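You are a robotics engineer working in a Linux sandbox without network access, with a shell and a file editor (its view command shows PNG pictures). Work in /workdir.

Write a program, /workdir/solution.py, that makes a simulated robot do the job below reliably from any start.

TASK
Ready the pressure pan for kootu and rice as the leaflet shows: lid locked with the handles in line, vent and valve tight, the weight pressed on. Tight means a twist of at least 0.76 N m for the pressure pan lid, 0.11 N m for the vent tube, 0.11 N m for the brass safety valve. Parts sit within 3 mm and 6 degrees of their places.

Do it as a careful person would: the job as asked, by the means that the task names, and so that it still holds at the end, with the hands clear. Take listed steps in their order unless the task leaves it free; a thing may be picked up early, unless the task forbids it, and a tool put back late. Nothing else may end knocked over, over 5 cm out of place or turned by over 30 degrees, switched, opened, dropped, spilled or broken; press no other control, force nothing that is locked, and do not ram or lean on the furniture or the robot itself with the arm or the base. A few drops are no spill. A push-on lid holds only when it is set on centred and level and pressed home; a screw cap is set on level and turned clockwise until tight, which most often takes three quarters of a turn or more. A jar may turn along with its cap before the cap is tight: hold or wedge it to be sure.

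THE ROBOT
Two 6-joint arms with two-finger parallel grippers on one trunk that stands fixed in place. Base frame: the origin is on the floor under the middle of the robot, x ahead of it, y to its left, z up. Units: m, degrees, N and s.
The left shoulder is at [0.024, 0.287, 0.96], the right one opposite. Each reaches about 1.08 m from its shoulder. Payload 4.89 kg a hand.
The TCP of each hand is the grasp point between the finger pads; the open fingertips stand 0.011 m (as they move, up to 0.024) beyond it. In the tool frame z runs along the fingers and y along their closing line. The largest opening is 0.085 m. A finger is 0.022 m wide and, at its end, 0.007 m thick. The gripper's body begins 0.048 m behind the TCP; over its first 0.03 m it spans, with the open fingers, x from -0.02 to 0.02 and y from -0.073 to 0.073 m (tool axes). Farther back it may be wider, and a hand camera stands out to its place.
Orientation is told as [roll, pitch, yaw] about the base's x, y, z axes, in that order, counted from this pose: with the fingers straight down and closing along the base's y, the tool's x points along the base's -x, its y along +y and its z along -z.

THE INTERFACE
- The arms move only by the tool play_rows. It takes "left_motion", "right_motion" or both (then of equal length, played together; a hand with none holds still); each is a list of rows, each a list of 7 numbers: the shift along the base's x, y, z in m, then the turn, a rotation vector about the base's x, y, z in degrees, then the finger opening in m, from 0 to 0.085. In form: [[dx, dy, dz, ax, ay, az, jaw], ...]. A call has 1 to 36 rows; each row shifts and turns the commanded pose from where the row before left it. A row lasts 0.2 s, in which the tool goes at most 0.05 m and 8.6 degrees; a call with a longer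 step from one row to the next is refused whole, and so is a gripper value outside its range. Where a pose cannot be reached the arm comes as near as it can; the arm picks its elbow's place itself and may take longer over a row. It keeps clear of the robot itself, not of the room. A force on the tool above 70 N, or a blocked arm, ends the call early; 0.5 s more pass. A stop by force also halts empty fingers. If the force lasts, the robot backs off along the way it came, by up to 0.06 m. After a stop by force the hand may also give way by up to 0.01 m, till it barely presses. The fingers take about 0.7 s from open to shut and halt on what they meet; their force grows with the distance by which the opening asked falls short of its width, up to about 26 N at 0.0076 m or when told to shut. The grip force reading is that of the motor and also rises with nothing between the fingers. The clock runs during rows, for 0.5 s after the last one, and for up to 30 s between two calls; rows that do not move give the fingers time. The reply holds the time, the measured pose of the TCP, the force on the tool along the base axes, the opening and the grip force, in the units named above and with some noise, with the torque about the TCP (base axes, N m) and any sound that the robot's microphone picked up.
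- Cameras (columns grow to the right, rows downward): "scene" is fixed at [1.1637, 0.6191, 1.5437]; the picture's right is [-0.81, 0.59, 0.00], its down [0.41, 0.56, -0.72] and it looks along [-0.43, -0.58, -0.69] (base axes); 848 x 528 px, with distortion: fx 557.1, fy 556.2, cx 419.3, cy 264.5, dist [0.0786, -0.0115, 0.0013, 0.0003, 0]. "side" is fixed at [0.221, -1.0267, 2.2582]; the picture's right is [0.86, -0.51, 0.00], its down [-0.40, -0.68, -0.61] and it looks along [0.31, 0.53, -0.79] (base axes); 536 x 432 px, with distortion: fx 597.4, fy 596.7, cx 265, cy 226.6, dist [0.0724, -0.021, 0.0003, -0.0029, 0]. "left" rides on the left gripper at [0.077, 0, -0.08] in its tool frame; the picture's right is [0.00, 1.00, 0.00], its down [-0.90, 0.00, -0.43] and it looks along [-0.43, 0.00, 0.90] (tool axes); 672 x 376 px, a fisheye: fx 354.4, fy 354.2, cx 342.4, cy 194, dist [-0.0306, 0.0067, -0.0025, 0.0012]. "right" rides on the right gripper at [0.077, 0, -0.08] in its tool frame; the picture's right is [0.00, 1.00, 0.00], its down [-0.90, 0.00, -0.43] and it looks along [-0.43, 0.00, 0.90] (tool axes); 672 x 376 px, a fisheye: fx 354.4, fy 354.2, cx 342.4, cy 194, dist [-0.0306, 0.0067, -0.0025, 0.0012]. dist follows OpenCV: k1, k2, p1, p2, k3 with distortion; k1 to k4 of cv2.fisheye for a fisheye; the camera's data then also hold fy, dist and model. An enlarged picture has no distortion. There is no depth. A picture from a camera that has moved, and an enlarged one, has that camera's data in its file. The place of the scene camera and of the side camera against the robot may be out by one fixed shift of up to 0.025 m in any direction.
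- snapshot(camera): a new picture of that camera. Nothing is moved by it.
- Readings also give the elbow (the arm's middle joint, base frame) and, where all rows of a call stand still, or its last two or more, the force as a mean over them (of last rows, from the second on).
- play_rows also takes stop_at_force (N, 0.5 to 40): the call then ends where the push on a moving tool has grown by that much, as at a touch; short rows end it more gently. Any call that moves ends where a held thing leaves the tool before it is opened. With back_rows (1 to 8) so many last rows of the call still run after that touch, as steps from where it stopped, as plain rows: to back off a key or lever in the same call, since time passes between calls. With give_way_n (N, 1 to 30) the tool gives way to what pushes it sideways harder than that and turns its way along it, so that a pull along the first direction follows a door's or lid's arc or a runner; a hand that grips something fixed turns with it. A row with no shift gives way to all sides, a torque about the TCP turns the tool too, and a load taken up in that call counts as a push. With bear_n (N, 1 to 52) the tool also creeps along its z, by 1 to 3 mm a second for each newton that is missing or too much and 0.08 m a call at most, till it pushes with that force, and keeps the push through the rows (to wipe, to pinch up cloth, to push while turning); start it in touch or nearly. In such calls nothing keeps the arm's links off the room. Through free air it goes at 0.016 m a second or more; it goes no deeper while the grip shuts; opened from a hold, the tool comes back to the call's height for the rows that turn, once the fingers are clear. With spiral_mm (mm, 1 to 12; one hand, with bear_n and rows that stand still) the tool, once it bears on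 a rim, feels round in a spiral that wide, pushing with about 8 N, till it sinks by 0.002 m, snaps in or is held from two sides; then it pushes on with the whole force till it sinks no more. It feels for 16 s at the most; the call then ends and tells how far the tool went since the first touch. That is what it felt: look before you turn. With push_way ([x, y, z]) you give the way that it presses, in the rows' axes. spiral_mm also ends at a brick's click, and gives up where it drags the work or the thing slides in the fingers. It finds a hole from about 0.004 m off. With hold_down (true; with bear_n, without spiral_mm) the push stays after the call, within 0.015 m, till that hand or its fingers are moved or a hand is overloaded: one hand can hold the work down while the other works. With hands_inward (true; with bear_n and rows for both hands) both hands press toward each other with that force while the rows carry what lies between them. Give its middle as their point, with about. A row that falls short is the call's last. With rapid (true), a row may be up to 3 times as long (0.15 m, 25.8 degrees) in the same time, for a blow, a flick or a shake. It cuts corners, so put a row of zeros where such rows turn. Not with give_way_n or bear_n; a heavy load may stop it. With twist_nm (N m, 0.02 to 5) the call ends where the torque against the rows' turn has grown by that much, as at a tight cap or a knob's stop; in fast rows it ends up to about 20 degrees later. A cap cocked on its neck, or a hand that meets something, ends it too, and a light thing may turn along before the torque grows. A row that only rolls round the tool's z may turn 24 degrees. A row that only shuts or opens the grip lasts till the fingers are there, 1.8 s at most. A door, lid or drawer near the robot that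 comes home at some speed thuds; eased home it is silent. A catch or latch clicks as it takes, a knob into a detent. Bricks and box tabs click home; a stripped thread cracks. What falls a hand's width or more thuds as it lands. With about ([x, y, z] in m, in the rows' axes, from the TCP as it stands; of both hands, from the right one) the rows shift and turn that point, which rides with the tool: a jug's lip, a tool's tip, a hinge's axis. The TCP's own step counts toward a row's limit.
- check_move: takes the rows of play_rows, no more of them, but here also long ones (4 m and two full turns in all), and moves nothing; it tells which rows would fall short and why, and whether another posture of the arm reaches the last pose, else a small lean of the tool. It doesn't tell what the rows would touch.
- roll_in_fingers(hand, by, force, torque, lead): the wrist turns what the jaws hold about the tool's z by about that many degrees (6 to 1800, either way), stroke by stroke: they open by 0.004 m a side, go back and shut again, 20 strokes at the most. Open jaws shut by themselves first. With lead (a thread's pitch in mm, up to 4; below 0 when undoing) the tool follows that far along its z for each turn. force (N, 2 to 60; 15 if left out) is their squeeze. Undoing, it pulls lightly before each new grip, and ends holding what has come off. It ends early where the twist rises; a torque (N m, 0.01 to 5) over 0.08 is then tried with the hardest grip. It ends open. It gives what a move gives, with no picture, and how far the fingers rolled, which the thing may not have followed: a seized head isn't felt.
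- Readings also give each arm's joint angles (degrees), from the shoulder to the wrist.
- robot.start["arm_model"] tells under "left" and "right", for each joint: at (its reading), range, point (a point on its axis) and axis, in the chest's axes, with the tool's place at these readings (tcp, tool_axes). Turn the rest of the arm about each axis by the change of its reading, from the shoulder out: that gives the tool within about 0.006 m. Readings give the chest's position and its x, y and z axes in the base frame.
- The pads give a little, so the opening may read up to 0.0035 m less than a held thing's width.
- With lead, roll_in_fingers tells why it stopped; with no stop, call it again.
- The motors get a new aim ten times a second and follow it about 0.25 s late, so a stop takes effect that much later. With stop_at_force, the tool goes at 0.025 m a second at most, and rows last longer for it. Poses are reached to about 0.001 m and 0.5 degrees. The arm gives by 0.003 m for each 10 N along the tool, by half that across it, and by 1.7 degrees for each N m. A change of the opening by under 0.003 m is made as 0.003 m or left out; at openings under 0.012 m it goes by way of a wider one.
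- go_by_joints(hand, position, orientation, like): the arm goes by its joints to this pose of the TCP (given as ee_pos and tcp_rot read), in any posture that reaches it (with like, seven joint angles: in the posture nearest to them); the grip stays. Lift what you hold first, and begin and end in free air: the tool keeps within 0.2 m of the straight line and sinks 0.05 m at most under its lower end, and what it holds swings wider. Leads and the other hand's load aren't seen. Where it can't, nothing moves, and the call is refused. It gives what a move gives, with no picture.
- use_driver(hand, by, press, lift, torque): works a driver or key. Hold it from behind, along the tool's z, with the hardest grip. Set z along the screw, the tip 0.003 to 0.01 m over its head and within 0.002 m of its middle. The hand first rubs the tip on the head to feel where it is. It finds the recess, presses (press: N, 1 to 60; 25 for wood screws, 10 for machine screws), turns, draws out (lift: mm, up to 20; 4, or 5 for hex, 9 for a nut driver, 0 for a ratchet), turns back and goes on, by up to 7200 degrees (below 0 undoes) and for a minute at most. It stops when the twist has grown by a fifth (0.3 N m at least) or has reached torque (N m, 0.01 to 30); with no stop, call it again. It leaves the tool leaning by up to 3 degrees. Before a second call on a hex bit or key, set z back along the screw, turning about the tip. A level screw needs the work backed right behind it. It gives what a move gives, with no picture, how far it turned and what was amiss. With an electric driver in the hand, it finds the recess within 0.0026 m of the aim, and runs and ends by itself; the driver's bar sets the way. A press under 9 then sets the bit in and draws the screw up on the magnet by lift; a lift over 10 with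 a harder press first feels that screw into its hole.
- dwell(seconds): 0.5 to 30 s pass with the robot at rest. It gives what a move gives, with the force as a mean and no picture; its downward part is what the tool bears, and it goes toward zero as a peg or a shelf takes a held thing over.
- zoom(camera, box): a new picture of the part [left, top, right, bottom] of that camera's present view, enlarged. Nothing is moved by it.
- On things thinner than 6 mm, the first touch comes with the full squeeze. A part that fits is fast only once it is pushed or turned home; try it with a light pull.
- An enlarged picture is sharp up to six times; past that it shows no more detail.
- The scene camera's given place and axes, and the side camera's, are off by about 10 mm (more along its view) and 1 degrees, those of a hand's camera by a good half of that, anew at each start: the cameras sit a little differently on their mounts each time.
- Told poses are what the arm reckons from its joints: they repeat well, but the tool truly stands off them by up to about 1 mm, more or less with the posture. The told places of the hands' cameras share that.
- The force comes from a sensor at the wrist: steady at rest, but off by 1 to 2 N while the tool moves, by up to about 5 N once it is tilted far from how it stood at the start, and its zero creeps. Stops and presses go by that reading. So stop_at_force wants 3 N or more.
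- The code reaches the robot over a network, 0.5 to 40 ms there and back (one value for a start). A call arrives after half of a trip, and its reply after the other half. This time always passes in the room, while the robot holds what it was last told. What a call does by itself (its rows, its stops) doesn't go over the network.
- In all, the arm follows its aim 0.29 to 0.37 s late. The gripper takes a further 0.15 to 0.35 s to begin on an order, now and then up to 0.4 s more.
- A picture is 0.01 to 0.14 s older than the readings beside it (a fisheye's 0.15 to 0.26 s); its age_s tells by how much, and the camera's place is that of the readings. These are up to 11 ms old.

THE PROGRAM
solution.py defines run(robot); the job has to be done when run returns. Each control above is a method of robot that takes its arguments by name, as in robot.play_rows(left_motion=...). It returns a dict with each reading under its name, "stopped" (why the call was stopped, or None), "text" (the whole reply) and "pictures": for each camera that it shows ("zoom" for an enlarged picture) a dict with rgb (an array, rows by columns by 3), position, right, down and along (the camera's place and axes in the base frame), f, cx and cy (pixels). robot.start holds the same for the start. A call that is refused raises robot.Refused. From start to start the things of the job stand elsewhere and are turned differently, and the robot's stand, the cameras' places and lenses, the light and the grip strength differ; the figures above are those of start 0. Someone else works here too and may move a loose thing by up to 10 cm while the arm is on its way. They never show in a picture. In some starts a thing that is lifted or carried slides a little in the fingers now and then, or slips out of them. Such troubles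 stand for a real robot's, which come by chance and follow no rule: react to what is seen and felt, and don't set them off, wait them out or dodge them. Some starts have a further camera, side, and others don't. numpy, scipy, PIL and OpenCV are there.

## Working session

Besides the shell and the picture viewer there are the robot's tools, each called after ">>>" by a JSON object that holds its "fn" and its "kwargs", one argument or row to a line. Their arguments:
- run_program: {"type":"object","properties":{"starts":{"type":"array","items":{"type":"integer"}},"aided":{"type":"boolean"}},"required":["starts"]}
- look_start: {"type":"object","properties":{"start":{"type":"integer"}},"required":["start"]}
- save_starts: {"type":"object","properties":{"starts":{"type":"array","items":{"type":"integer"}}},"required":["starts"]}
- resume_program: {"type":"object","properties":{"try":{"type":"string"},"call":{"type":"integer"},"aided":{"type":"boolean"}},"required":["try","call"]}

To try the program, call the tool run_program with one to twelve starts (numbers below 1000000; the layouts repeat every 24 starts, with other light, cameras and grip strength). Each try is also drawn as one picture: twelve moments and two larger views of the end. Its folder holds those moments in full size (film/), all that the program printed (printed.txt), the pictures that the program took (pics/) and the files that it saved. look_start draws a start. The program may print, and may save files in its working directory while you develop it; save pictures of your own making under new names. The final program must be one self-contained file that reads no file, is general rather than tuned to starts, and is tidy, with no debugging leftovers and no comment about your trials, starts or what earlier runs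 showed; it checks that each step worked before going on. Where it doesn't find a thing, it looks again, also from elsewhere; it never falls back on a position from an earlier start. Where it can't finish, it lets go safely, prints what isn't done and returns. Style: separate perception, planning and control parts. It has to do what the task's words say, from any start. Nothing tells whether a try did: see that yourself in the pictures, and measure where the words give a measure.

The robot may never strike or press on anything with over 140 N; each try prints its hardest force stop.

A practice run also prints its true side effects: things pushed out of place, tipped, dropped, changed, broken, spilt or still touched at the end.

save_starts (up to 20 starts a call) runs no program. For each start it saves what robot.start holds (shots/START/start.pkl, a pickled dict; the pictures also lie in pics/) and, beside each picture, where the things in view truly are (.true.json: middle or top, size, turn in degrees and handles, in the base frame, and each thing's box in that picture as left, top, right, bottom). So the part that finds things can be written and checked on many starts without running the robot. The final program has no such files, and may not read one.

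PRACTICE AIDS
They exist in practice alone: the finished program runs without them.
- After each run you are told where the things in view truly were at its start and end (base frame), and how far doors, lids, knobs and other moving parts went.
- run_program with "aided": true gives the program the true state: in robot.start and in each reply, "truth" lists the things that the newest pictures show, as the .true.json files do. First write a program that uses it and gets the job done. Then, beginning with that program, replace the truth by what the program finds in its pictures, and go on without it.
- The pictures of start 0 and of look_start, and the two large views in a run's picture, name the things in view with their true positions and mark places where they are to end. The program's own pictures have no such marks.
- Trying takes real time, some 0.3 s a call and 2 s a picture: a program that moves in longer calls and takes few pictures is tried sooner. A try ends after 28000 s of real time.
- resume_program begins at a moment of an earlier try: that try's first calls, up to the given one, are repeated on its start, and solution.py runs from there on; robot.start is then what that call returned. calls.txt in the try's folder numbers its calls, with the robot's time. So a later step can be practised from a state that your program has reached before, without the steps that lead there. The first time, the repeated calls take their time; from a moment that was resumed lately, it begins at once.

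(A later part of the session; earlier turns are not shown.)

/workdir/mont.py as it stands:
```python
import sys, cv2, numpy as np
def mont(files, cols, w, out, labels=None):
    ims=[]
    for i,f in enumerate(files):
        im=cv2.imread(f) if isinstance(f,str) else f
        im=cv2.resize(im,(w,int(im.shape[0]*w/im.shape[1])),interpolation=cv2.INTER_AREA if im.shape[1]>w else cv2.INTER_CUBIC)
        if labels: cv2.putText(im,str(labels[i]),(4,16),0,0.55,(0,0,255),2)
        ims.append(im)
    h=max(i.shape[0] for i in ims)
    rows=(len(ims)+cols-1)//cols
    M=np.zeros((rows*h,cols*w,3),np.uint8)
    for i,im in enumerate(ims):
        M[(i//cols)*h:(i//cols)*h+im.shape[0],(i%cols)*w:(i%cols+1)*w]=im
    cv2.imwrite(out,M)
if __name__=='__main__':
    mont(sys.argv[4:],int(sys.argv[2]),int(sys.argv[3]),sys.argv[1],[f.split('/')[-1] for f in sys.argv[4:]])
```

View /workdir/tmp/a.png

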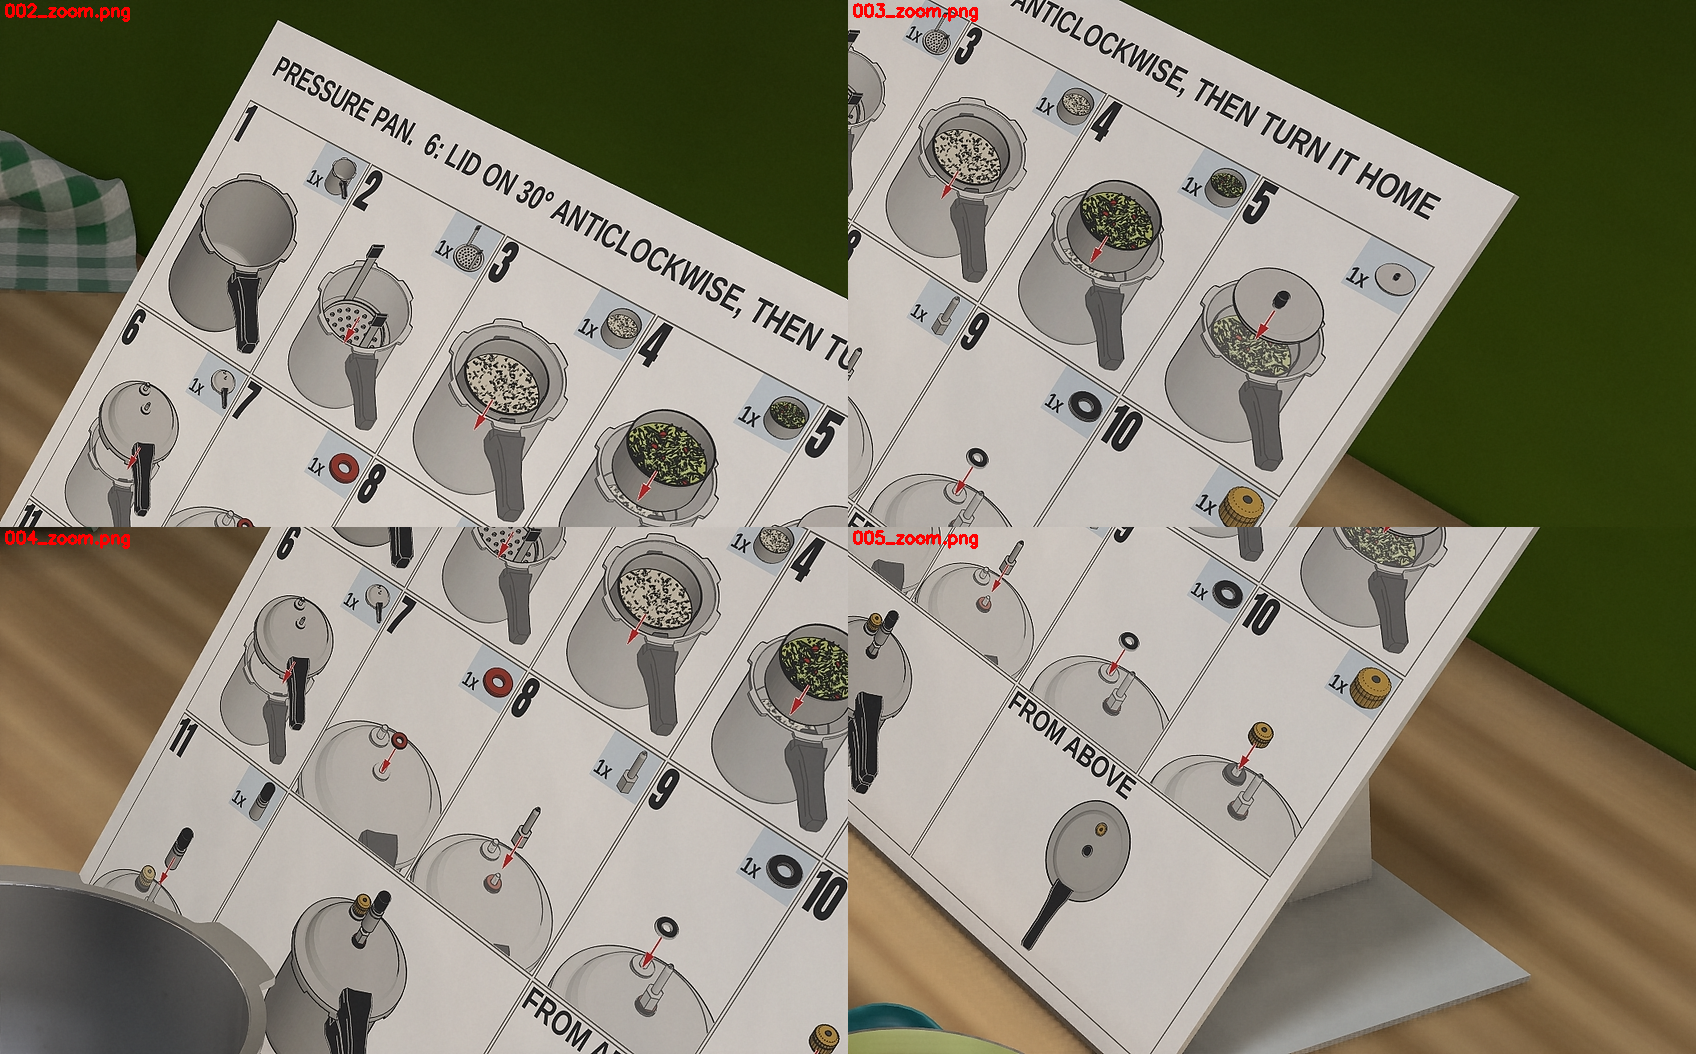

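View /workdir/tmp/b.png

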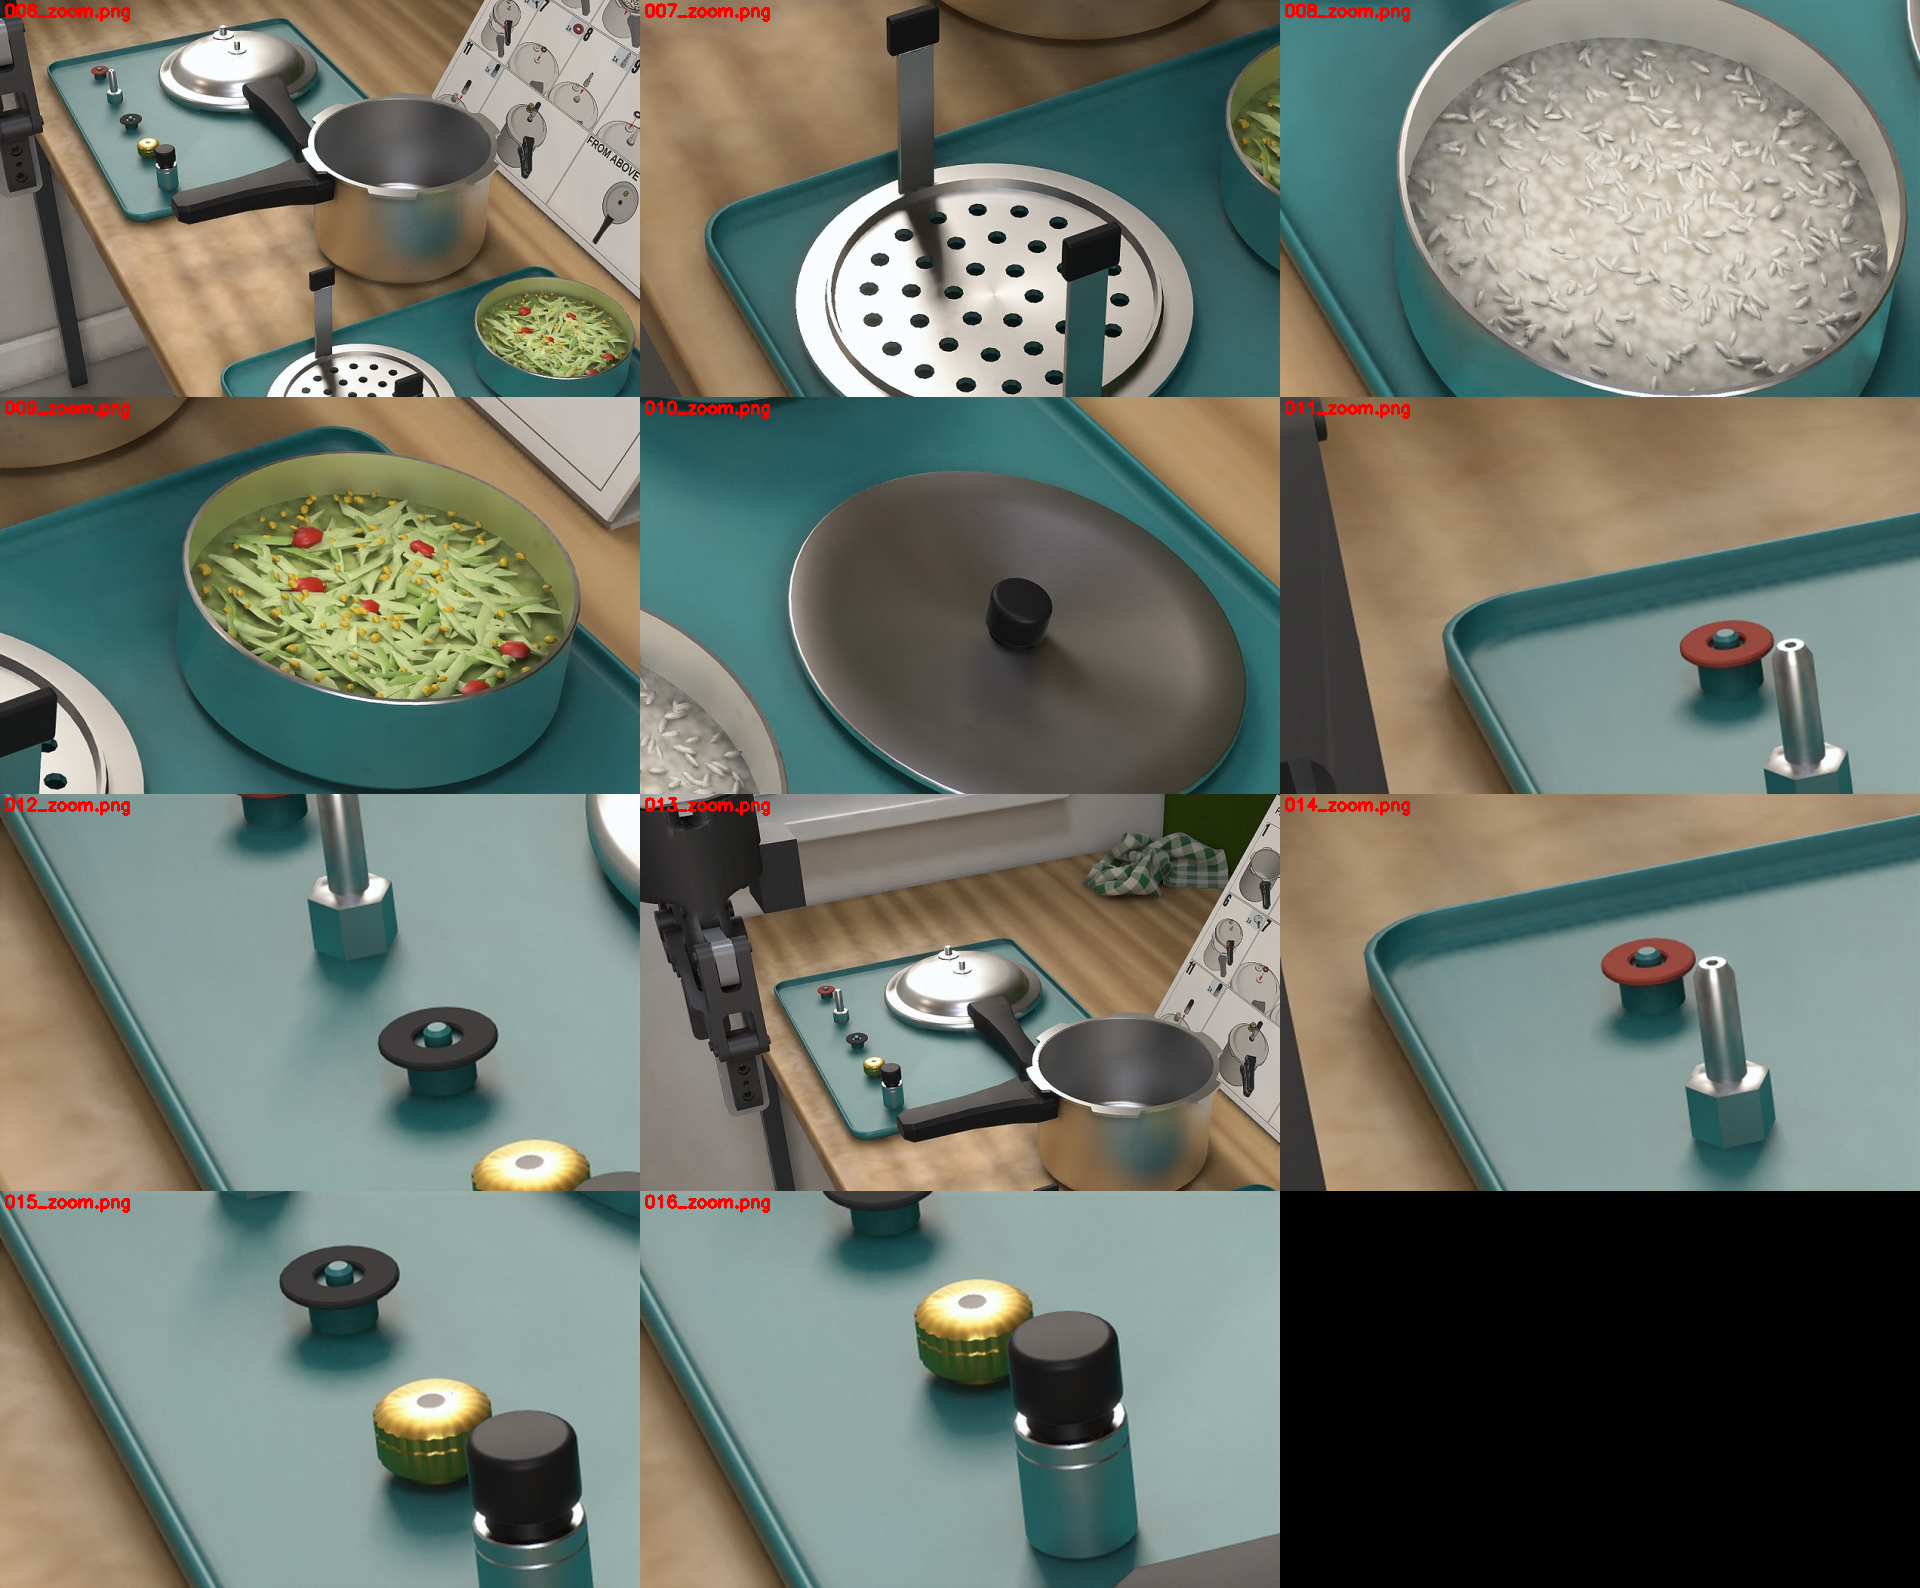

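```bash
cd /workdir; python3 -c "
import pickle,json,glob,numpy as np
from scipy.spatial.transform import Rotation as R
np.set_printoptions(precision=4,suppress=True,linewidth=200)
for s in list(range(0,24))+[24,25]:
    d=pickle.load(open(f'shots/{s}/start.pkl','rb'))
    T={}
    for f in glob.glob(f'shots/{s}/pics/*.true.json'):
        for t in json.load(open(f))['things']: T[t['name']]=t
    p=T['pressure pan']; a=np.radians(p['yaw']); c=np.array(p['centre'][:2])-0.069*np.array([np.cos(a),np.sin(a)])
    o=[]
    for h in ('left',):
        c_=d['pictures'][h]; Rt=R.from_euler('xyz',d[h+'_tcp_rot'],degrees=True).as_matrix()@np.diag([-1,1,-1])
        o.append((c_['rgb'].shape[:2],c_['f'],c_['cx'],c_['model'],Rt.T@(c_['position']-d[h+'_ee_pos']),Rt.T@c_['along']))
    print(s,c.round(3),'L %.3f R %.3f'%(np.hypot(c[0]-.06,c[1]-.42),np.hypot(c[0]-.06,c[1]+.42)),*o[0],d['pictures']['scene']['rgb'].shape[:2],d['pictures']['scene']['f'],d['pictures']['scene']['position'].round(2),'side' in d['pictures'],d['chest position'][2])
"
python3 -c "
from mont import *
mont([f'shots/{i}/pics/000_{h}.png' for i in (1,5,9,20,30,35) for h in ('left','right')],3,600,'tmp/a.png')
"
```

```text
0 [ 0.923 -0.044] L 0.980 R 0.941 (376, 672) 354.4 342.4 fisheye [ 0.0779  0.0014 -0.0794] [-0.431  -0.0001  0.9024] (528, 848) 557.1 [1.16 0.62 1.54] True 0.9601
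1 [ 0.931 -0.05 ] L 0.990 R 0.946 (376, 672) 354.4 342.4 fisheye [ 0.0775  0.0018 -0.0798] [-0.4304 -0.0001  0.9026] (528, 848) 492.0 [0.47 0.51 1.67] True 0.9601
2 [ 0.919 -0.105] L 1.007 R 0.915 (376, 672) 354.4 342.4 fisheye [ 0.0776  0.0014 -0.0798] [-0.4295  0.0016  0.903 ] (528, 848) 593.3 [ 0.44 -0.88  1.4 ] True 0.9599
3 [0.931 0.   ] L 0.967 R 0.967 (376, 672) 354.4 342.4 fisheye [ 0.0778  0.0019 -0.0797] [-0.4315  0.0023  0.9022] (528, 848) 521.0 [1.06 0.58 1.68] True 0.96
4 [ 0.877 -0.113] L 0.975 R 0.873 (376, 672) 354.4 342.4 fisheye [ 0.0779  0.0015 -0.0794] [-0.4304 -0.0005  0.9026] (528, 848) 488.0 [0.49 0.53 1.64] True 0.96
5 [ 0.82  -0.007] L 0.872 R 0.865 (376, 672) 354.4 342.4 fisheye [ 0.0776  0.0013 -0.0795] [-0.4304  0.      0.9027] (528, 848) 492.7 [0.97 0.52 1.7 ] True 0.9599
6 [0.867 0.045] L 0.890 R 0.931 (376, 672) 354.4 342.4 fisheye [ 0.0776  0.0016 -0.0794] [-0.4306  0.0001  0.9025] (528, 848) 465.2 [0.56 0.65 1.67] True 0.96
7 [ 0.881 -0.05 ] L 0.946 R 0.901 (376, 672) 354.4 342.4 fisheye [ 0.0779  0.0015 -0.0799] [-0.4296 -0.0021  0.903 ] (528, 848) 681.2 [ 0.53 -0.14  1.9 ] True 0.96
8 [ 0.926 -0.009] L 0.967 R 0.958 (376, 672) 354.4 342.4 fisheye [ 0.0778  0.0016 -0.0794] [-0.4309  0.0006  0.9024] (528, 848) 505.3 [0.44 0.53 1.69] True 0.9601
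9 [0.881 0.1  ] L 0.881 R 0.972 (376, 672) 354.4 342.4 fisheye [ 0.0773  0.0016 -0.08  ] [-0.4291  0.0001  0.9032] (528, 848) 557.7 [1.12 0.74 1.55] True 0.9599
10 [ 0.831 -0.1  ] L 0.930 R 0.835 (376, 672) 354.4 342.4 fisheye [ 0.0775  0.0015 -0.0795] [-0.43    0.0005  0.9028] (528, 848) 696.9 [ 0.82 -0.05  1.91] True 0.9602
11 [ 0.919 -0.055] L 0.982 R 0.933 (376, 672) 354.4 342.4 fisheye [ 0.0776  0.0016 -0.0796] [-0.4304 -0.0018  0.9026] (528, 848) 440.3 [ 0.78 -0.64  1.72] True 0.9601
12 [0.875 0.109] L 0.872 R 0.972 (376, 672) 354.4 342.4 fisheye [ 0.0776  0.001  -0.0797] [-0.4295  0.0003  0.9031] (528, 848) 696.9 [ 0.51 -0.06  1.87] True 0.96
13 [0.931 0.   ] L 0.967 R 0.967 (376, 672) 354.4 342.4 fisheye [ 0.0777  0.0017 -0.0797] [-0.4304 -0.0001  0.9028] (528, 848) 550.1 [1.18 0.65 1.56] True 0.96
14 [0.874 0.098] L 0.875 R 0.965 (376, 672) 354.4 342.4 fisheye [ 0.0777  0.0016 -0.0796] [-0.4307  0.0002  0.9025] (528, 848) 498.2 [ 0.69 -0.72  1.47] True 0.9599
15 [ 0.831 -0.05 ] L 0.903 R 0.855 (376, 672) 354.4 342.4 fisheye [ 0.0776  0.0016 -0.0797] [-0.4307 -0.001   0.9025] (528, 848) 583.6 [ 0.35 -0.8   1.46] True 0.96
16 [0.919 0.002] L 0.955 R 0.957 (376, 672) 354.4 342.4 fisheye [ 0.0778  0.0018 -0.0797] [-0.4307  0.0018  0.9024] (528, 848) 696.9 [ 0.41 -0.91  1.5 ] True 0.9599
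17 [0.868 0.048] L 0.890 R 0.933 (376, 672) 354.4 342.4 fisheye [ 0.0779  0.0014 -0.0796] [-0.4308  0.0013  0.9024] (528, 848) 502.9 [0.47 0.71 1.61] True 0.96
18 [ 0.828 -0.019] L 0.885 R 0.866 (376, 672) 354.4 342.4 fisheye [ 0.0778  0.0015 -0.0795] [-0.4308  0.0003  0.9025] (528, 848) 516.4 [0.96 0.66 1.58] True 0.96
19 [0.866 0.002] L 0.908 R 0.910 (376, 672) 354.4 342.4 fisheye [ 0.0776  0.0017 -0.0796] [-0.4294  0.0006  0.9031] (528, 848) 473.7 [0.54 0.63 1.68] True 0.9599
20 [0.876 0.043] L 0.899 R 0.938 (376, 672) 354.4 342.4 fisheye [ 0.0766  0.0015 -0.0775] [-0.4304  0.0007  0.9026] (528, 848) 547.0 [1.09 0.48 1.74] True 0.96
21 [0.931 0.   ] L 0.967 R 0.967 (376, 672) 354.4 342.4 fisheye [ 0.0777  0.0014 -0.0794] [-0.4301 -0.0008  0.9028] (528, 848) 579.5 [ 0.44 -0.56  1.7 ] True 0.96
22 [ 0.926 -0.051] L 0.986 R 0.941 (376, 672) 354.4 342.4 fisheye [ 0.0779  0.0018 -0.0797] [-0.431   0.0007  0.9023] (528, 848) 639.0 [ 0.56 -1.01  1.44] True 0.9599
23 [0.931 0.05 ] L 0.946 R 0.990 (376, 672) 354.4 342.4 fisheye [ 0.0777  0.0018 -0.0795] [-0.4299 -0.0004  0.9028] (528, 848) 696.9 [ 0.54 -0.02  1.88] True 0.9599
24 [ 0.923 -0.044] L 0.980 R 0.941 (376, 672) 354.4 342.4 fisheye [ 0.0778  0.0016 -0.0798] [-0.4297 -0.0002  0.9029] (528, 848) 488.1 [0.47 0.54 1.66] True 0.96
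25 [ 0.931 -0.05 ] L 0.990 R 0.946 (376, 672) 354.4 342.4 fisheye [ 0.0777  0.0015 -0.0795] [-0.4306  0.0004  0.9025] (528, 848) 485.7 [0.51 0.54 1.67] True 0.9599
```

View /workdir/tmp/a.png

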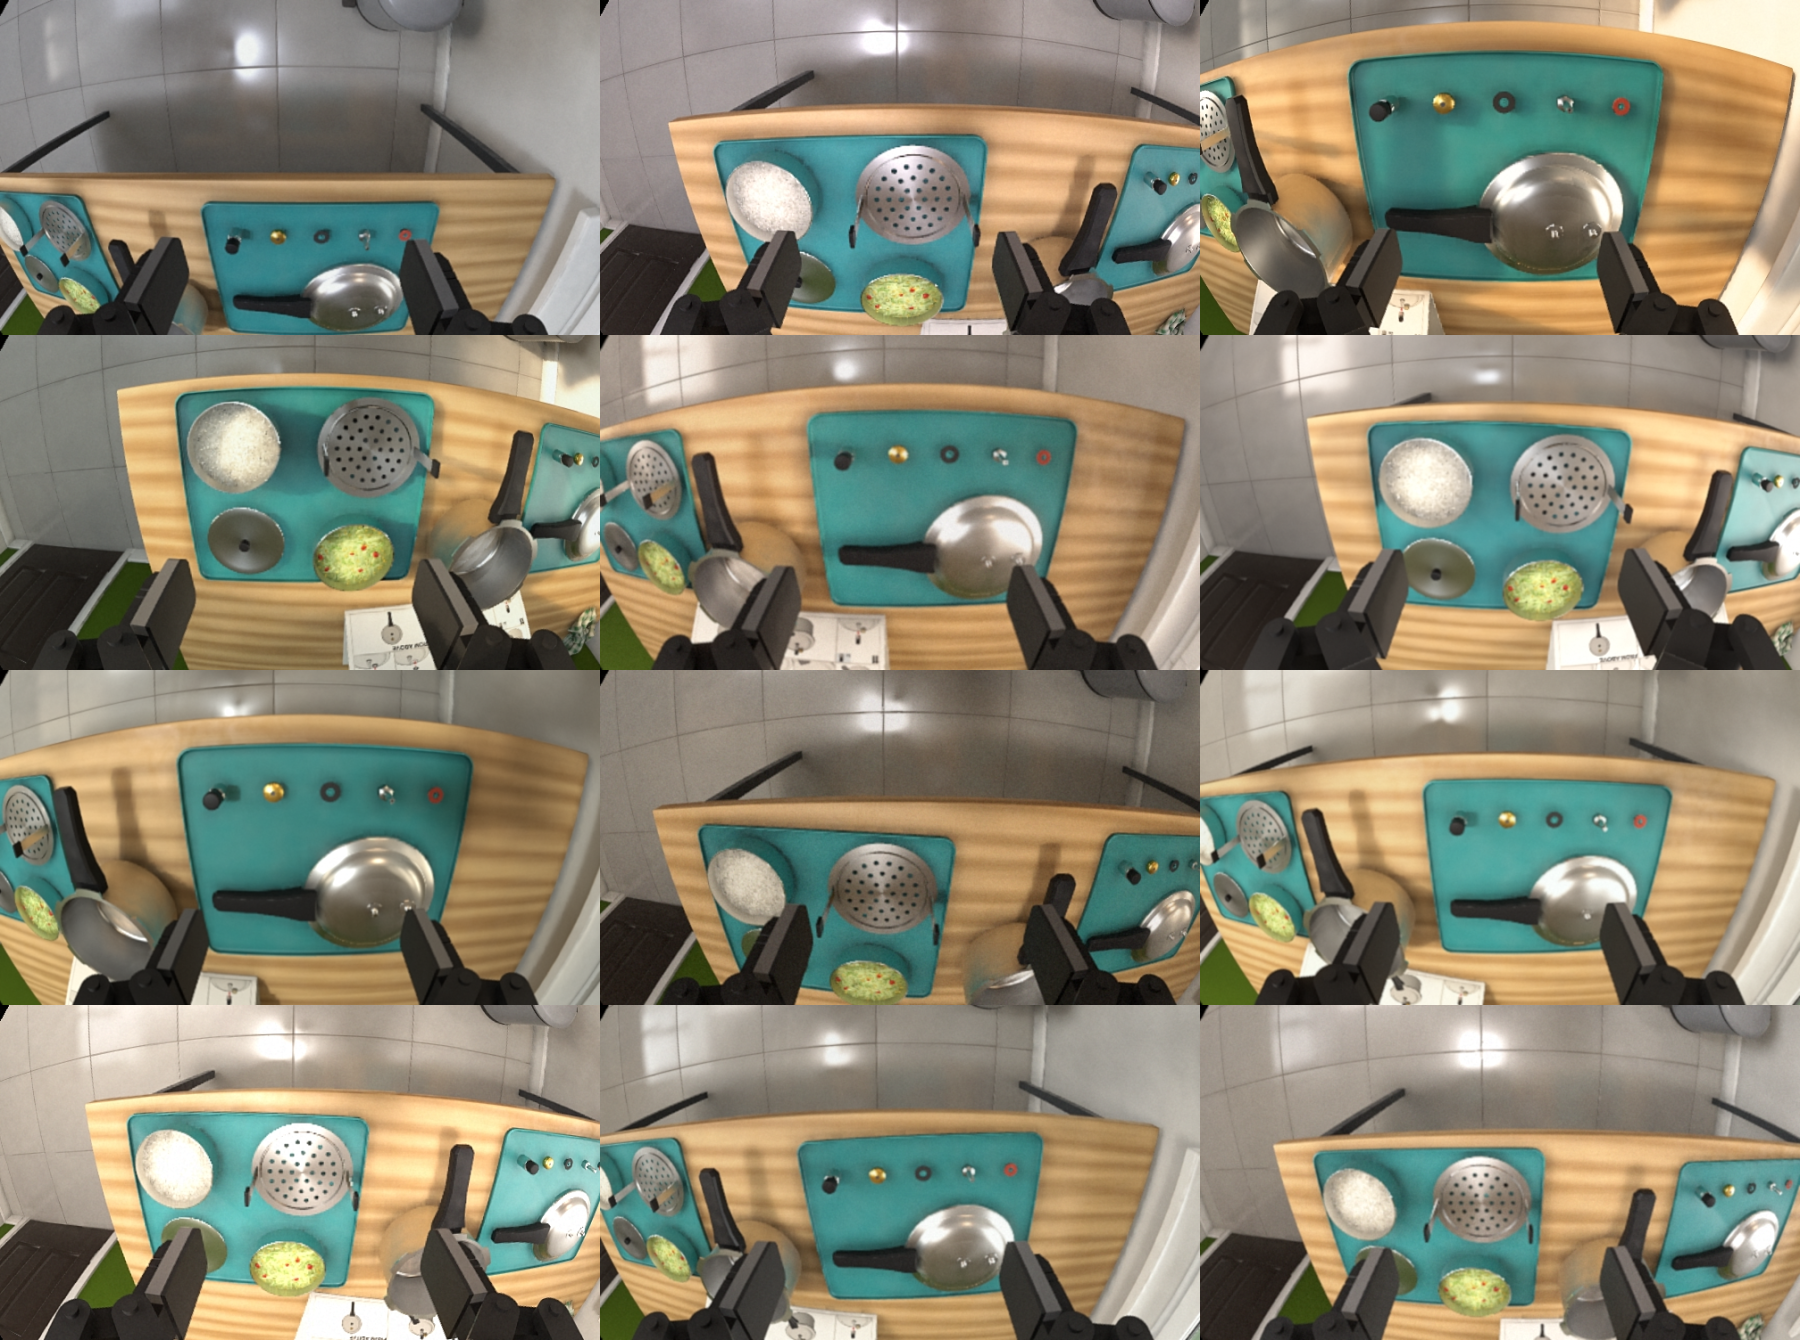

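```bash
cd /workdir; mkdir -p dev; cat > dev/base.py <<'E'
import numpy as np, cv2, pickle, time
from scipy.spatial.transform import Rotation as Rot
from scipy.optimize import least_squares
np.set_printoptions(precision=4,suppress=True,linewidth=200)
DOWN=np.diag([-1.,1,-1])
def rv(v): return Rot.from_rotvec(v,degrees=True).as_matrix()
def rx(a): return rv([a,0,0])
def ry(a): return rv([0,a,0])
def rz(a): return rv([0,0,a])
def vec(*a): return np.array(a,float)
CAM_P=vec(0.0777,0.0016,-0.0796)
CAM_R=np.array([[0,1,0],[-0.9026,0,-0.4304],[-0.4304,0,0.9026]]).T
class Arm:
    def __init__(s,robot,name):
        s.robot=robot; s.name=name; s.take(robot.start); s.jaw=min(0.085,s.width)
    def take(s,r):
        n=s.name; s.r=r
        s.p=np.array(r[n+'_ee_pos']); s.R=Rot.from_euler('xyz',r[n+'_tcp_rot'],degrees=True).as_matrix()@DOWN
        s.width=r[n+'_grip_width']; s.F=np.array(r.get(n+'_mean force',r[n+'_force'])); s.T=np.array(r[n+'_wrist_torque']); s.q=r[n+'_joint angles']
        return r
    def say(s,tag=''):
        n=s.name; r=s.r
        ex={k:v for k,v in r.items() if not k.startswith(('left_','right_','chest','text','clock','truth','pictures','arm_model','left joints','right joints')) and v is not None}
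        print(f"[{r['clock']}] {n[0]} {tag} p{s.p} r{r[n+'_tcp_rot']} w{s.width} g{r[n+'_finger_force']} F{s.F} T{s.T} {ex if ex else ''}")
    def play(s,rows,**k):
        return s.take(s.robot.play_rows(**{s.name+'_motion':[[float(x) for x in r] for r in rows]},**k))
    def rel(s,d=(0,0,0),a=(0,0,0),jaw=None,step=0.045,turn=8,rest=0,**k):
        if jaw is not None: s.jaw=jaw
        d=np.array(d,float); a=np.array(a,float)
        n=int(max(1,np.ceil(np.linalg.norm(d)/step),np.ceil(np.linalg.norm(a)/turn)))
        rows=[[*(d/n),*(a/n),s.jaw]]*n+[[0,0,0,0,0,0,s.jaw]]*rest
        for i in range(0,len(rows),36):
            r=s.play(rows[i:i+36],**k)
            if r['stopped']: break
        return r
    def to(s,p,R=None,**k):
        a=(0,0,0) if R is None else Rot.from_matrix(R@s.R.T).as_rotvec(degrees=True)
        return s.rel(np.array(p)-s.p,a,**k)
    def grip(s,jaw,n=3):
        s.jaw=jaw; return s.play([[0,0,0,0,0,0,jaw]]*n)
    def dwell(s,t=0.5): return s.take(s.robot.dwell(seconds=t))
    def look_pose(s,target,dist,elev,az,up=8):
        # camera looks at target; elev 90 = straight down; az = yaw
        R=rz(az)@ry(elev-64.5-up)@DOWN
        d=rz(az)@vec(np.cos(np.radians(elev)),0,-np.sin(np.radians(elev)))
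        return np.array(target)-d*dist-R@CAM_P,R
def truth(r): return {t['name']:t for t in r['truth']}
def proj(c,P):
    d=np.atleast_2d(P)-c['position']; z=d@c['along']; x=d@c['right']/z; y=d@c['down']/z
    k=c.get('dist'); r2=x*x+y*y
    if k is None: s=1
    elif c['model']=='fisheye':
        r=np.sqrt(r2)+1e-12; t=np.arctan(r); s=t*(1+k[0]*t**2+k[1]*t**4+k[2]*t**6+k[3]*t**8)/r
    else: s=1+k[0]*r2+k[1]*r2*r2
    return np.c_[c['cx']+c['f']*x*s, c['cy']+c.get('fy',c['f'])*y*s]
CAMS={}
def zoom_at(robot,cam,P,half,arm=None):
    if cam not in CAMS:
        CAMS[cam]=robot.start['pictures'].get(cam) or robot.snapshot(camera=cam)['pictures'][cam]
    c=dict(CAMS[cam])
    if arm:
        Rc=arm.R@CAM_R; c.update(position=arm.p+arm.R@CAM_P,right=Rc[:,0],down=Rc[:,1],along=Rc[:,2])
    H,W=c['rgb'].shape[:2]
    u,v=proj(c,P)[0]; h=half*c['f']/np.linalg.norm(np.array(P)-c['position'])
    b=[int(max(0,u-h)),int(max(0,v-h)),int(min(W,u+h)),int(min(H,v+h))]
    try: return robot.zoom(camera=cam,box=b)
    except robot.Refused as e: print('refused',e)
def pan_centre(T):
    p=T['pressure pan']; return vec(*p['centre'][:2],0.74)-rz(p['yaw'])@vec(0.069,0,0)
def lid_centre(T):
    p=T['pressure pan lid']; return vec(*p['centre'][:2],p['foot_top_z'][0])-rz(p['yaw'])@vec(0.0645,0,0)
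def tsay(r,*names):
    T=truth(r)
    for n in names:
        if n in T: t=T[n]; print('    ',n,{k:v for k,v in t.items() if k not in('name','size','box')})
E
cat > dev/x1.py <<'E'
def run(robot):
    T=truth(robot.start); L=Arm(robot,'left'); R=Arm(robot,'right')
    P=pan_centre(T); LC=lid_centre(T); log=[]
    def look(a,tag,P,half,dist,el,az,more=()):
        p,Rm=a.look_pose(P,dist,el,az); a.to(p,Rm,rest=1); a.say(tag+' err %s'%(a.p-p))
        for Q,h in [(P,half)]+list(more):
            r=zoom_at(robot,a.name,Q,h,a)
            log.append((tag,a.name,a.p,a.R,r['pictures']['zoom']))
    tv=vec(*T['lifting trivet']['centre'][:2],0.76); rc=vec(*T['rice pan']['centre']); cb=vec(*T['cabbage pan']['centre']); cv=vec(*T['flat pan cover']['centre'])
    for az in (0,80,0,-80): look(R,'trivet',tv,0.09,0.28,85 if az==0 and len(log)==0 else 70,az)
    look(R,'trivet',tv,0.08,0.35,45,0)
    look(R,'trivet low',tv,0.07,0.36,22,0,[(rc,0.05),(cv,0.05),(cb,0.05),(P+vec(0,0,.06),0.1)])
    look(R,'trivet',tv,0.08,0.4,45,0)
    look(R,'pan',P+vec(0,0,0.1),0.11,0.3,85,0,[(P+vec(-0.12,0,0.1),0.1)])
    look(R,'pan',P+vec(-0.05,0,0.1),0.12,0.3,80,80)
    look(R,'pan',P+vec(-0.07,0,0.08),0.11,0.4,25,80)
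    look(R,'leaf',P+vec(0.22,0,0.15),0.16,0.45,45,0,[(P+vec(0.26,0.08,0.19),0.06),(P+vec(0.26,-0.08,0.19),0.06),(P+vec(0.2,0.08,0.1),0.06)])
    R.to([0.5,-0.4,1.05],DOWN)
    rw=vec(*T['red washer']['centre']); bw=vec(*T['black washer']['centre']); vt=vec(*T['vent tube']['centre']); bv=vec(*T['brass safety valve']['centre']); ww=vec(*T['small whistle weight']['centre'])
    more=[(q,0.028) for q in (rw,vt,bv,ww)]
    look(L,'small',bw,0.03,0.25,75,0,more)
    look(L,'small',bw,0.03,0.3,25,0,more)
    look(L,'red',rw,0.03,0.2,75,70)
    look(L,'red',rw,0.03,0.2,75,-70)
    c=LC+vec(0,0,0.03)
    look(L,'lid',c,0.11,0.28,70,-70,[(c+vec(0,0.02,0.01),0.04)])
    look(L,'lid',c+vec(0,-0.06,0),0.11,0.28,88,0,[(c+vec(0,0.02,0.01),0.03)])
    look(L,'lid',c+vec(0,-0.06,0),0.11,0.42,18,0,[(c+vec(0,0.02,0.01),0.03)])
    pickle.dump(log,open('log.pkl','wb'))
E
cat dev/base.py dev/x1.py > solution.py
```

```text
(no output)
```

>>> {"fn": "run_program", "kwargs": {
  "starts": [5],
  "aided": true
}}

```text
start 5: the program ran to its end; ended at 50 s after 56 calls; force stops 0; side effects: none; picture: runs/004_start5/film.png
truly, at the start (base frame, m): pressure pan middle [0.751, -0.006, 0.796], turned 179.0 degrees; lifting trivet middle [0.653, -0.215, 0.794], turned -90.0 degrees; rice pan middle [0.643, -0.413, 0.766], turned -90.0 degrees; cabbage pan middle [0.826, -0.233, 0.766], turned -90.0 degrees; flat pan cover middle [0.816, -0.413, 0.755], turned -90.0 degrees; red washer middle [0.637, 0.455, 0.754], turned -90.0 degrees; black washer middle [0.637, 0.315, 0.754], turned -90.0 degrees; pressure pan lid middle [0.797, 0.316, 0.769], turned -90.0 degrees; vent tube middle [0.637, 0.385, 0.765], turned -90.0 degrees; brass safety valve middle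 [0.637, 0.245, 0.752], turned -90.0 degrees; small whistle weight middle [0.637, 0.175, 0.767], turned -90.0 degrees; teal tray middle [0.747, 0.315, 0.748], turned -90.0 degrees; teal tray middle [0.731, -0.313, 0.746], turned -90.0 degrees
truly, at the end (base frame, m): pressure pan middle [0.751, -0.006, 0.796], turned 179.0 degrees; lifting trivet middle [0.653, -0.215, 0.794], turned -90.0 degrees; rice pan middle [0.643, -0.413, 0.766], turned -90.0 degrees; cabbage pan middle [0.826, -0.233, 0.766], turned -90.0 degrees; flat pan cover middle [0.816, -0.413, 0.755], turned -90.0 degrees; red washer middle [0.637, 0.455, 0.754], turned -90.0 degrees; black washer middle [0.637, 0.315, 0.754], turned -90.0 degrees; pressure pan lid middle [0.797, 0.316, 0.769], turned -90.0 degrees; vent tube middle [0.637, 0.385, 0.765], turned -90.0 degrees; brass safety valve middle [0.637, 0.245, 0.752], turned -90.0 degrees; small whistle weight middle [0.637, 0.175, 0.767], turned -90.0 degrees; teal tray middle [0.747, 0.315, 0.748], turned -90.0 degrees; teal tray middle [0.731, -0.313, 0.746], turned -90.0 degrees
2167  0.947 ] r[-0.1, -2.5, 0.1] w0.0851 g0.0 F[ 0.4 -0.2 -0.4] T[0.03 0.05 0.  ] 
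[11.0] r trivet err [ 0.0006 -0.0001  0.    ] p[ 0.6495 -0.2009  0.947 ] r[0.2, -2.3, -80.2] w0.0851 g0.1 F[-0.2  0.  -0.6] T[ 0.01 -0.04 -0.01] 
[14.1] r trivet err [-0.0002 -0.0001 -0.0008] p[ 0.511  -0.2167  0.972 ] r[0.0, -27.6, 0.2] w0.0851 g0.1 F[0.2 0.7 0.6] T[-0.1   0.06 -0.02] 
[15.6] r trivet low err [0.0002 0.     0.    ] p[ 0.4303 -0.2166  0.9042] r[0.0, -50.6, -0.2] w0.0851 g0.1 F[0.6 0.5 0.6] T[-0.08  0.11  0.01] 
[17.2] r trivet err [-0.0004  0.0001  0.0006] p[ 0.4754 -0.2165  1.0087] r[0.0, -27.4, 0.3] w0.0851 g0.1 F[0.2 0.9 0.1] T[-0.12  0.04 -0.04] 
[20.1] r pan err [-0.0535 -0.0294 -0.005 ] p[ 0.799  -0.0382  1.0393] r[0.0, 6.7, -0.1] w0.0851 g0.1 F[ 0.5  0.  -0.4] T[0.   0.09 0.  ] {'right hand out of reach, approached as far as the arm can': 'row 9 (row 9: joint 3 at its end (1 is at the shoulder); short by 0.018 m and 2.0 degrees)'}
[21.6] r pan err [ 0.0157 -0.0336 -0.0071] p[ 0.7898 -0.0268  1.0393] r[0.1, 6.6, 21.9] w0.0851 g0.0 F[ 0.1 -0.4  0.1] T[ 0.07  0.   -0.01] {'right hand out of reach, approached as far as the arm can': 'row 4 (row 4: joint 3 at its end (1 is at the shoulder); short by 0.005 m and 7.0 degrees)'}
[24.6] r pan err [-0.0001 -0.0003  0.0005] p[ 0.7078 -0.2553  0.9931] r[-0.4, -47.8, 79.9] w0.0851 g0.0 F[0.1 0.7 0.3] T[-0.22  0.08  0.06] 
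[27.7] r leaf err [-0.0001  0.0002 -0.001 ] p[ 0.8274 -0.0086  1.1725] r[0.0, -27.3, -0.1] w0.0851 g0.1 F[0.5 0.7 0.4] T[-0.09  0.08 -0.03] 
[32.3] l small err [ 0.0001  0.0002 -0.0005] p[0.6465 0.3136 0.9121] r[0.0, 2.6, 0.0] w0.0851 g0.1 F[ 0.6 -1.2  0.2] T[ 0.16  0.09 -0.01] 
[34.7] l small err [-0.0003 -0.0005  0.0002] p[0.476  0.3129 0.8845] r[0.3, -47.7, -0.3] w0.0851 g0.0 F[-3.1  3.2  1. ] T[-0.29 -0.15 -0.23] 
[37.9] l red err [0.0001 0.0004 0.0006] p[0.6463 0.4759 0.8649] r[-0.1, 2.5, 70.3] w0.0851 g0.0 F[ 0.3 -0.5  0. ] T[ 0.07  0.04 -0.01] 
[42.4] l red err [ 0.0002 -0.0007  0.0005] p[0.6434 0.4327 0.8648] r[0.1, 2.6, -70.1] w0.0851 g0.0 F[-0.3 -0.8  0.4] T[ 0.11 -0.03  0.  ] 
[44.2] l lid err [-0.0005  0.0006 -0.0002] p[0.79   0.3943 0.9608] r[-0.1, -2.8, -70.0] w0.0851 g0.2 F[ 0.  -0.3  0.4] T[0.04 0.02 0.  ] 
[47.1] l lid err [ 0.0002 -0.0005  0.0001] p[0.841  0.3184 0.9565] r[0.1, 16.0, 0.3] w0.0851 g0.0 F[ 0.4 -0.3 -0.7] T[ 0.01  0.08 -0.05] 
[49.9] l lid err [-0.0004  0.0005  0.0005] p[0.5071 0.3194 0.9213] r[0.3, -54.8, -0.2] w0.0851 g0.1 F[-4.1  3.1  2. ] T[-0.23 -0.04 -0.23]
```

```bash
cd /workdir; ls runs/004_start5 runs/004_start5/pics | tr '\n' ' '; python3 -c "
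import pickle,cv2
from mont import *
L=pickle.load(open('runs/004_start5/log.pkl','rb'))
for i,l in enumerate(L): print(i,l[0],l[4]['rgb'].shape,l[4]['f'],l[4]['cx'],l[4]['cy'],l[4]['along'])
im=[l[4]['rgb'][:,:,::-1].copy() for l in L]
mont(im[:18],3,640,'tmp/a.png',list(range(18)))
mont(im[18:],3,640,'tmp/b.png',list(range(18,50)))
"
```

```text
runs/004_start5: calls.txt film film.png log.pkl pics printed.txt solution.py  runs/004_start5/pics: 000_left.json 000_left.png 000_right.json 000_right.png 000_scene.json 000_scene.png 000_side.json 000_side.png 002_zoom.json 002_zoom.png 004_zoom.json 004_zoom.png 007_zoom.json 007_zoom.png 009_zoom.json 009_zoom.png 012_zoom.json 012_zoom.png 014_zoom.json 014_zoom.png 015_zoom.json 015_zoom.png 016_zoom.json 016_zoom.png 017_zoom.json 017_zoom.png 018_zoom.json 018_zoom.png 020_zoom.json 020_zoom.png 023_zoom.json 023_zoom.png 024_zoom.json 024_zoom.png 026_zoom.json 026_zoom.png 028_zoom.json 028_zoom.png 031_zoom.json 031_zoom.png 032_zoom.json 032_zoom.png 033_zoom.json 033_zoom.png 034_zoom.json 034_zoom.png 037_zoom.json 037_zoom.png 038_zoom.json 038_zoom.png 039_zoom.json 039_zoom.png 040_zoom.json 040_zoom.png 041_zoom.json 041_zoom.png 044_zoom.json 044_zoom.png 045_zoom.json 045_zoom.png 046_zoom.json 046_zoom.png 047_zoom.json 047_zoom.png 048_zoom.json 048_zoom.png 050_zoom.json 050_zoom.png 053_zoom.json 053_zoom.png 055_zoom.json 055_zoom.png 056_zoom.json 056_zoom.png 058_zoom.json 058_zoom.png 059_zoom.json 059_zoom.png 062_zoom.json 062_zoom.png 063_zoom.json 063_zoom.png 0 trivet (672, 672, 3) 921.6 333.8 487.2 [ 0.2246 -0.0021 -0.9744]
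1 trivet (672, 672, 3) 919.4 337.1 494.6 [ 0.0807  0.4651 -0.8815]
2 trivet (672, 672, 3) 925.0 335.4 490.6 [ 4.697e-01  3.000e-04 -8.828e-01]
3 trivet (672, 672, 3) 926.2 342.1 487.9 [ 0.0838 -0.4589 -0.8845]
4 trivet (672, 672, 3) 1358.8 339.8 545.3 [ 0.8002  0.0021 -0.5997]
5 trivet low (672, 672, 3) 1631.3 332.9 581.5 [ 0.9706 -0.0029 -0.2405]
6 trivet low (672, 672, 3) 1836.5 1425.9 610.3 [ 0.9706 -0.0029 -0.2404]
7 trivet low (672, 672, 3) 2506.8 1308.6 421.0 [ 0.9706 -0.0028 -0.2405]
8 trivet low (672, 672, 3) 2506.8 418.2 357.1 [ 0.9706 -0.0028 -0.2407]
9 trivet low (672, 672, 3) 1479.0 -308.1 246.7 [ 0.9705 -0.0028 -0.2408]
10 trivet (672, 672, 3) 1581.6 342.6 572.6 [ 0.7976  0.0044 -0.6032]
11 pan (672, 672, 3) 807.0 240.2 366.5 [ 3.225e-01 -5.000e-04 -9.465e-01]
12 pan (672, 672, 3) 809.1 225.0 646.0 [ 3.222e-01 -6.000e-04 -9.466e-01]
13 pan (672, 672, 3) 673.3 260.7 461.6 [ 0.3005  0.122  -0.946 ]
14 pan (672, 672, 3) 1106.8 328.2 518.5 [ 0.1758  0.9415 -0.2874]
15 leaf (672, 672, 3) 814.8 337.0 472.2 [ 7.97e-01 -3.00e-04 -6.04e-01]
16 leaf (672, 672, 3) 2465.8 -109.2 365.0 [ 7.972e-01 -1.000e-04 -6.037e-01]
17 leaf (672, 672, 3) 2465.8 786.4 365.6 [ 7.973e-01  2.000e-04 -6.035e-01]
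18 leaf (672, 672, 3) 2376.1 -91.4 941.5 [ 7.974e-01  3.000e-04 -6.035e-01]
19 small (672, 672, 3) 2506.8 342.6 695.9 [ 3.904e-01 -5.000e-04 -9.207e-01]
20 small (672, 672, 3) 2372.4 -1031.5 685.1 [ 3.905e-01 -5.000e-04 -9.206e-01]
21 small (672, 672, 3) 2506.8 -416.2 673.0 [ 3.906e-01 -5.000e-04 -9.206e-01]
22 small (672, 672, 3) 2506.8 1066.6 708.2 [ 3.906e-01 -5.000e-04 -9.206e-01]
23 small (672, 672, 3) 2241.6 1706.4 638.8 [ 3.906e-01 -5.000e-04 -9.206e-01]
24 small (672, 672, 3) 2506.8 334.7 701.0 [ 9.572e-01  6.000e-04 -2.894e-01]
25 small (672, 672, 3) 2506.8 -858.6 715.5 [ 9.572e-01  6.000e-04 -2.895e-01]
26 small (672, 672, 3) 2506.8 -268.9 622.6 [ 9.572e-01  5.000e-04 -2.896e-01]
27 small (672, 672, 3) 2506.8 938.4 722.8 [ 9.572e-01  5.000e-04 -2.896e-01]
28 small (672, 672, 3) 2506.8 1554.4 603.5 [ 9.571e-01  5.000e-04 -2.897e-01]
29 red (672, 672, 3) 2158.0 338.2 659.3 [ 0.1339  0.3671 -0.9205]
30 red (672, 672, 3) 2136.5 341.6 656.6 [ 0.1345 -0.3652 -0.9212]
31 lid (672, 672, 3) 711.2 335.7 467.5 [ 0.1608 -0.4454 -0.8808]
32 lid (672, 672, 3) 2066.1 278.6 759.6 [ 0.161  -0.4455 -0.8808]
33 lid (672, 672, 3) 717.3 337.0 461.8 [ 0.1656  0.0023 -0.9862]
34 lid (672, 672, 3) 2506.8 -430.8 683.0 [ 0.1656  0.0021 -0.9862]
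35 lid (672, 672, 3) 1169.6 341.1 526.6 [ 0.9856  0.0015 -0.169 ]
36 lid (672, 672, 3) 2506.8 -141.3 649.4 [ 0.9855  0.0016 -0.1695]
```

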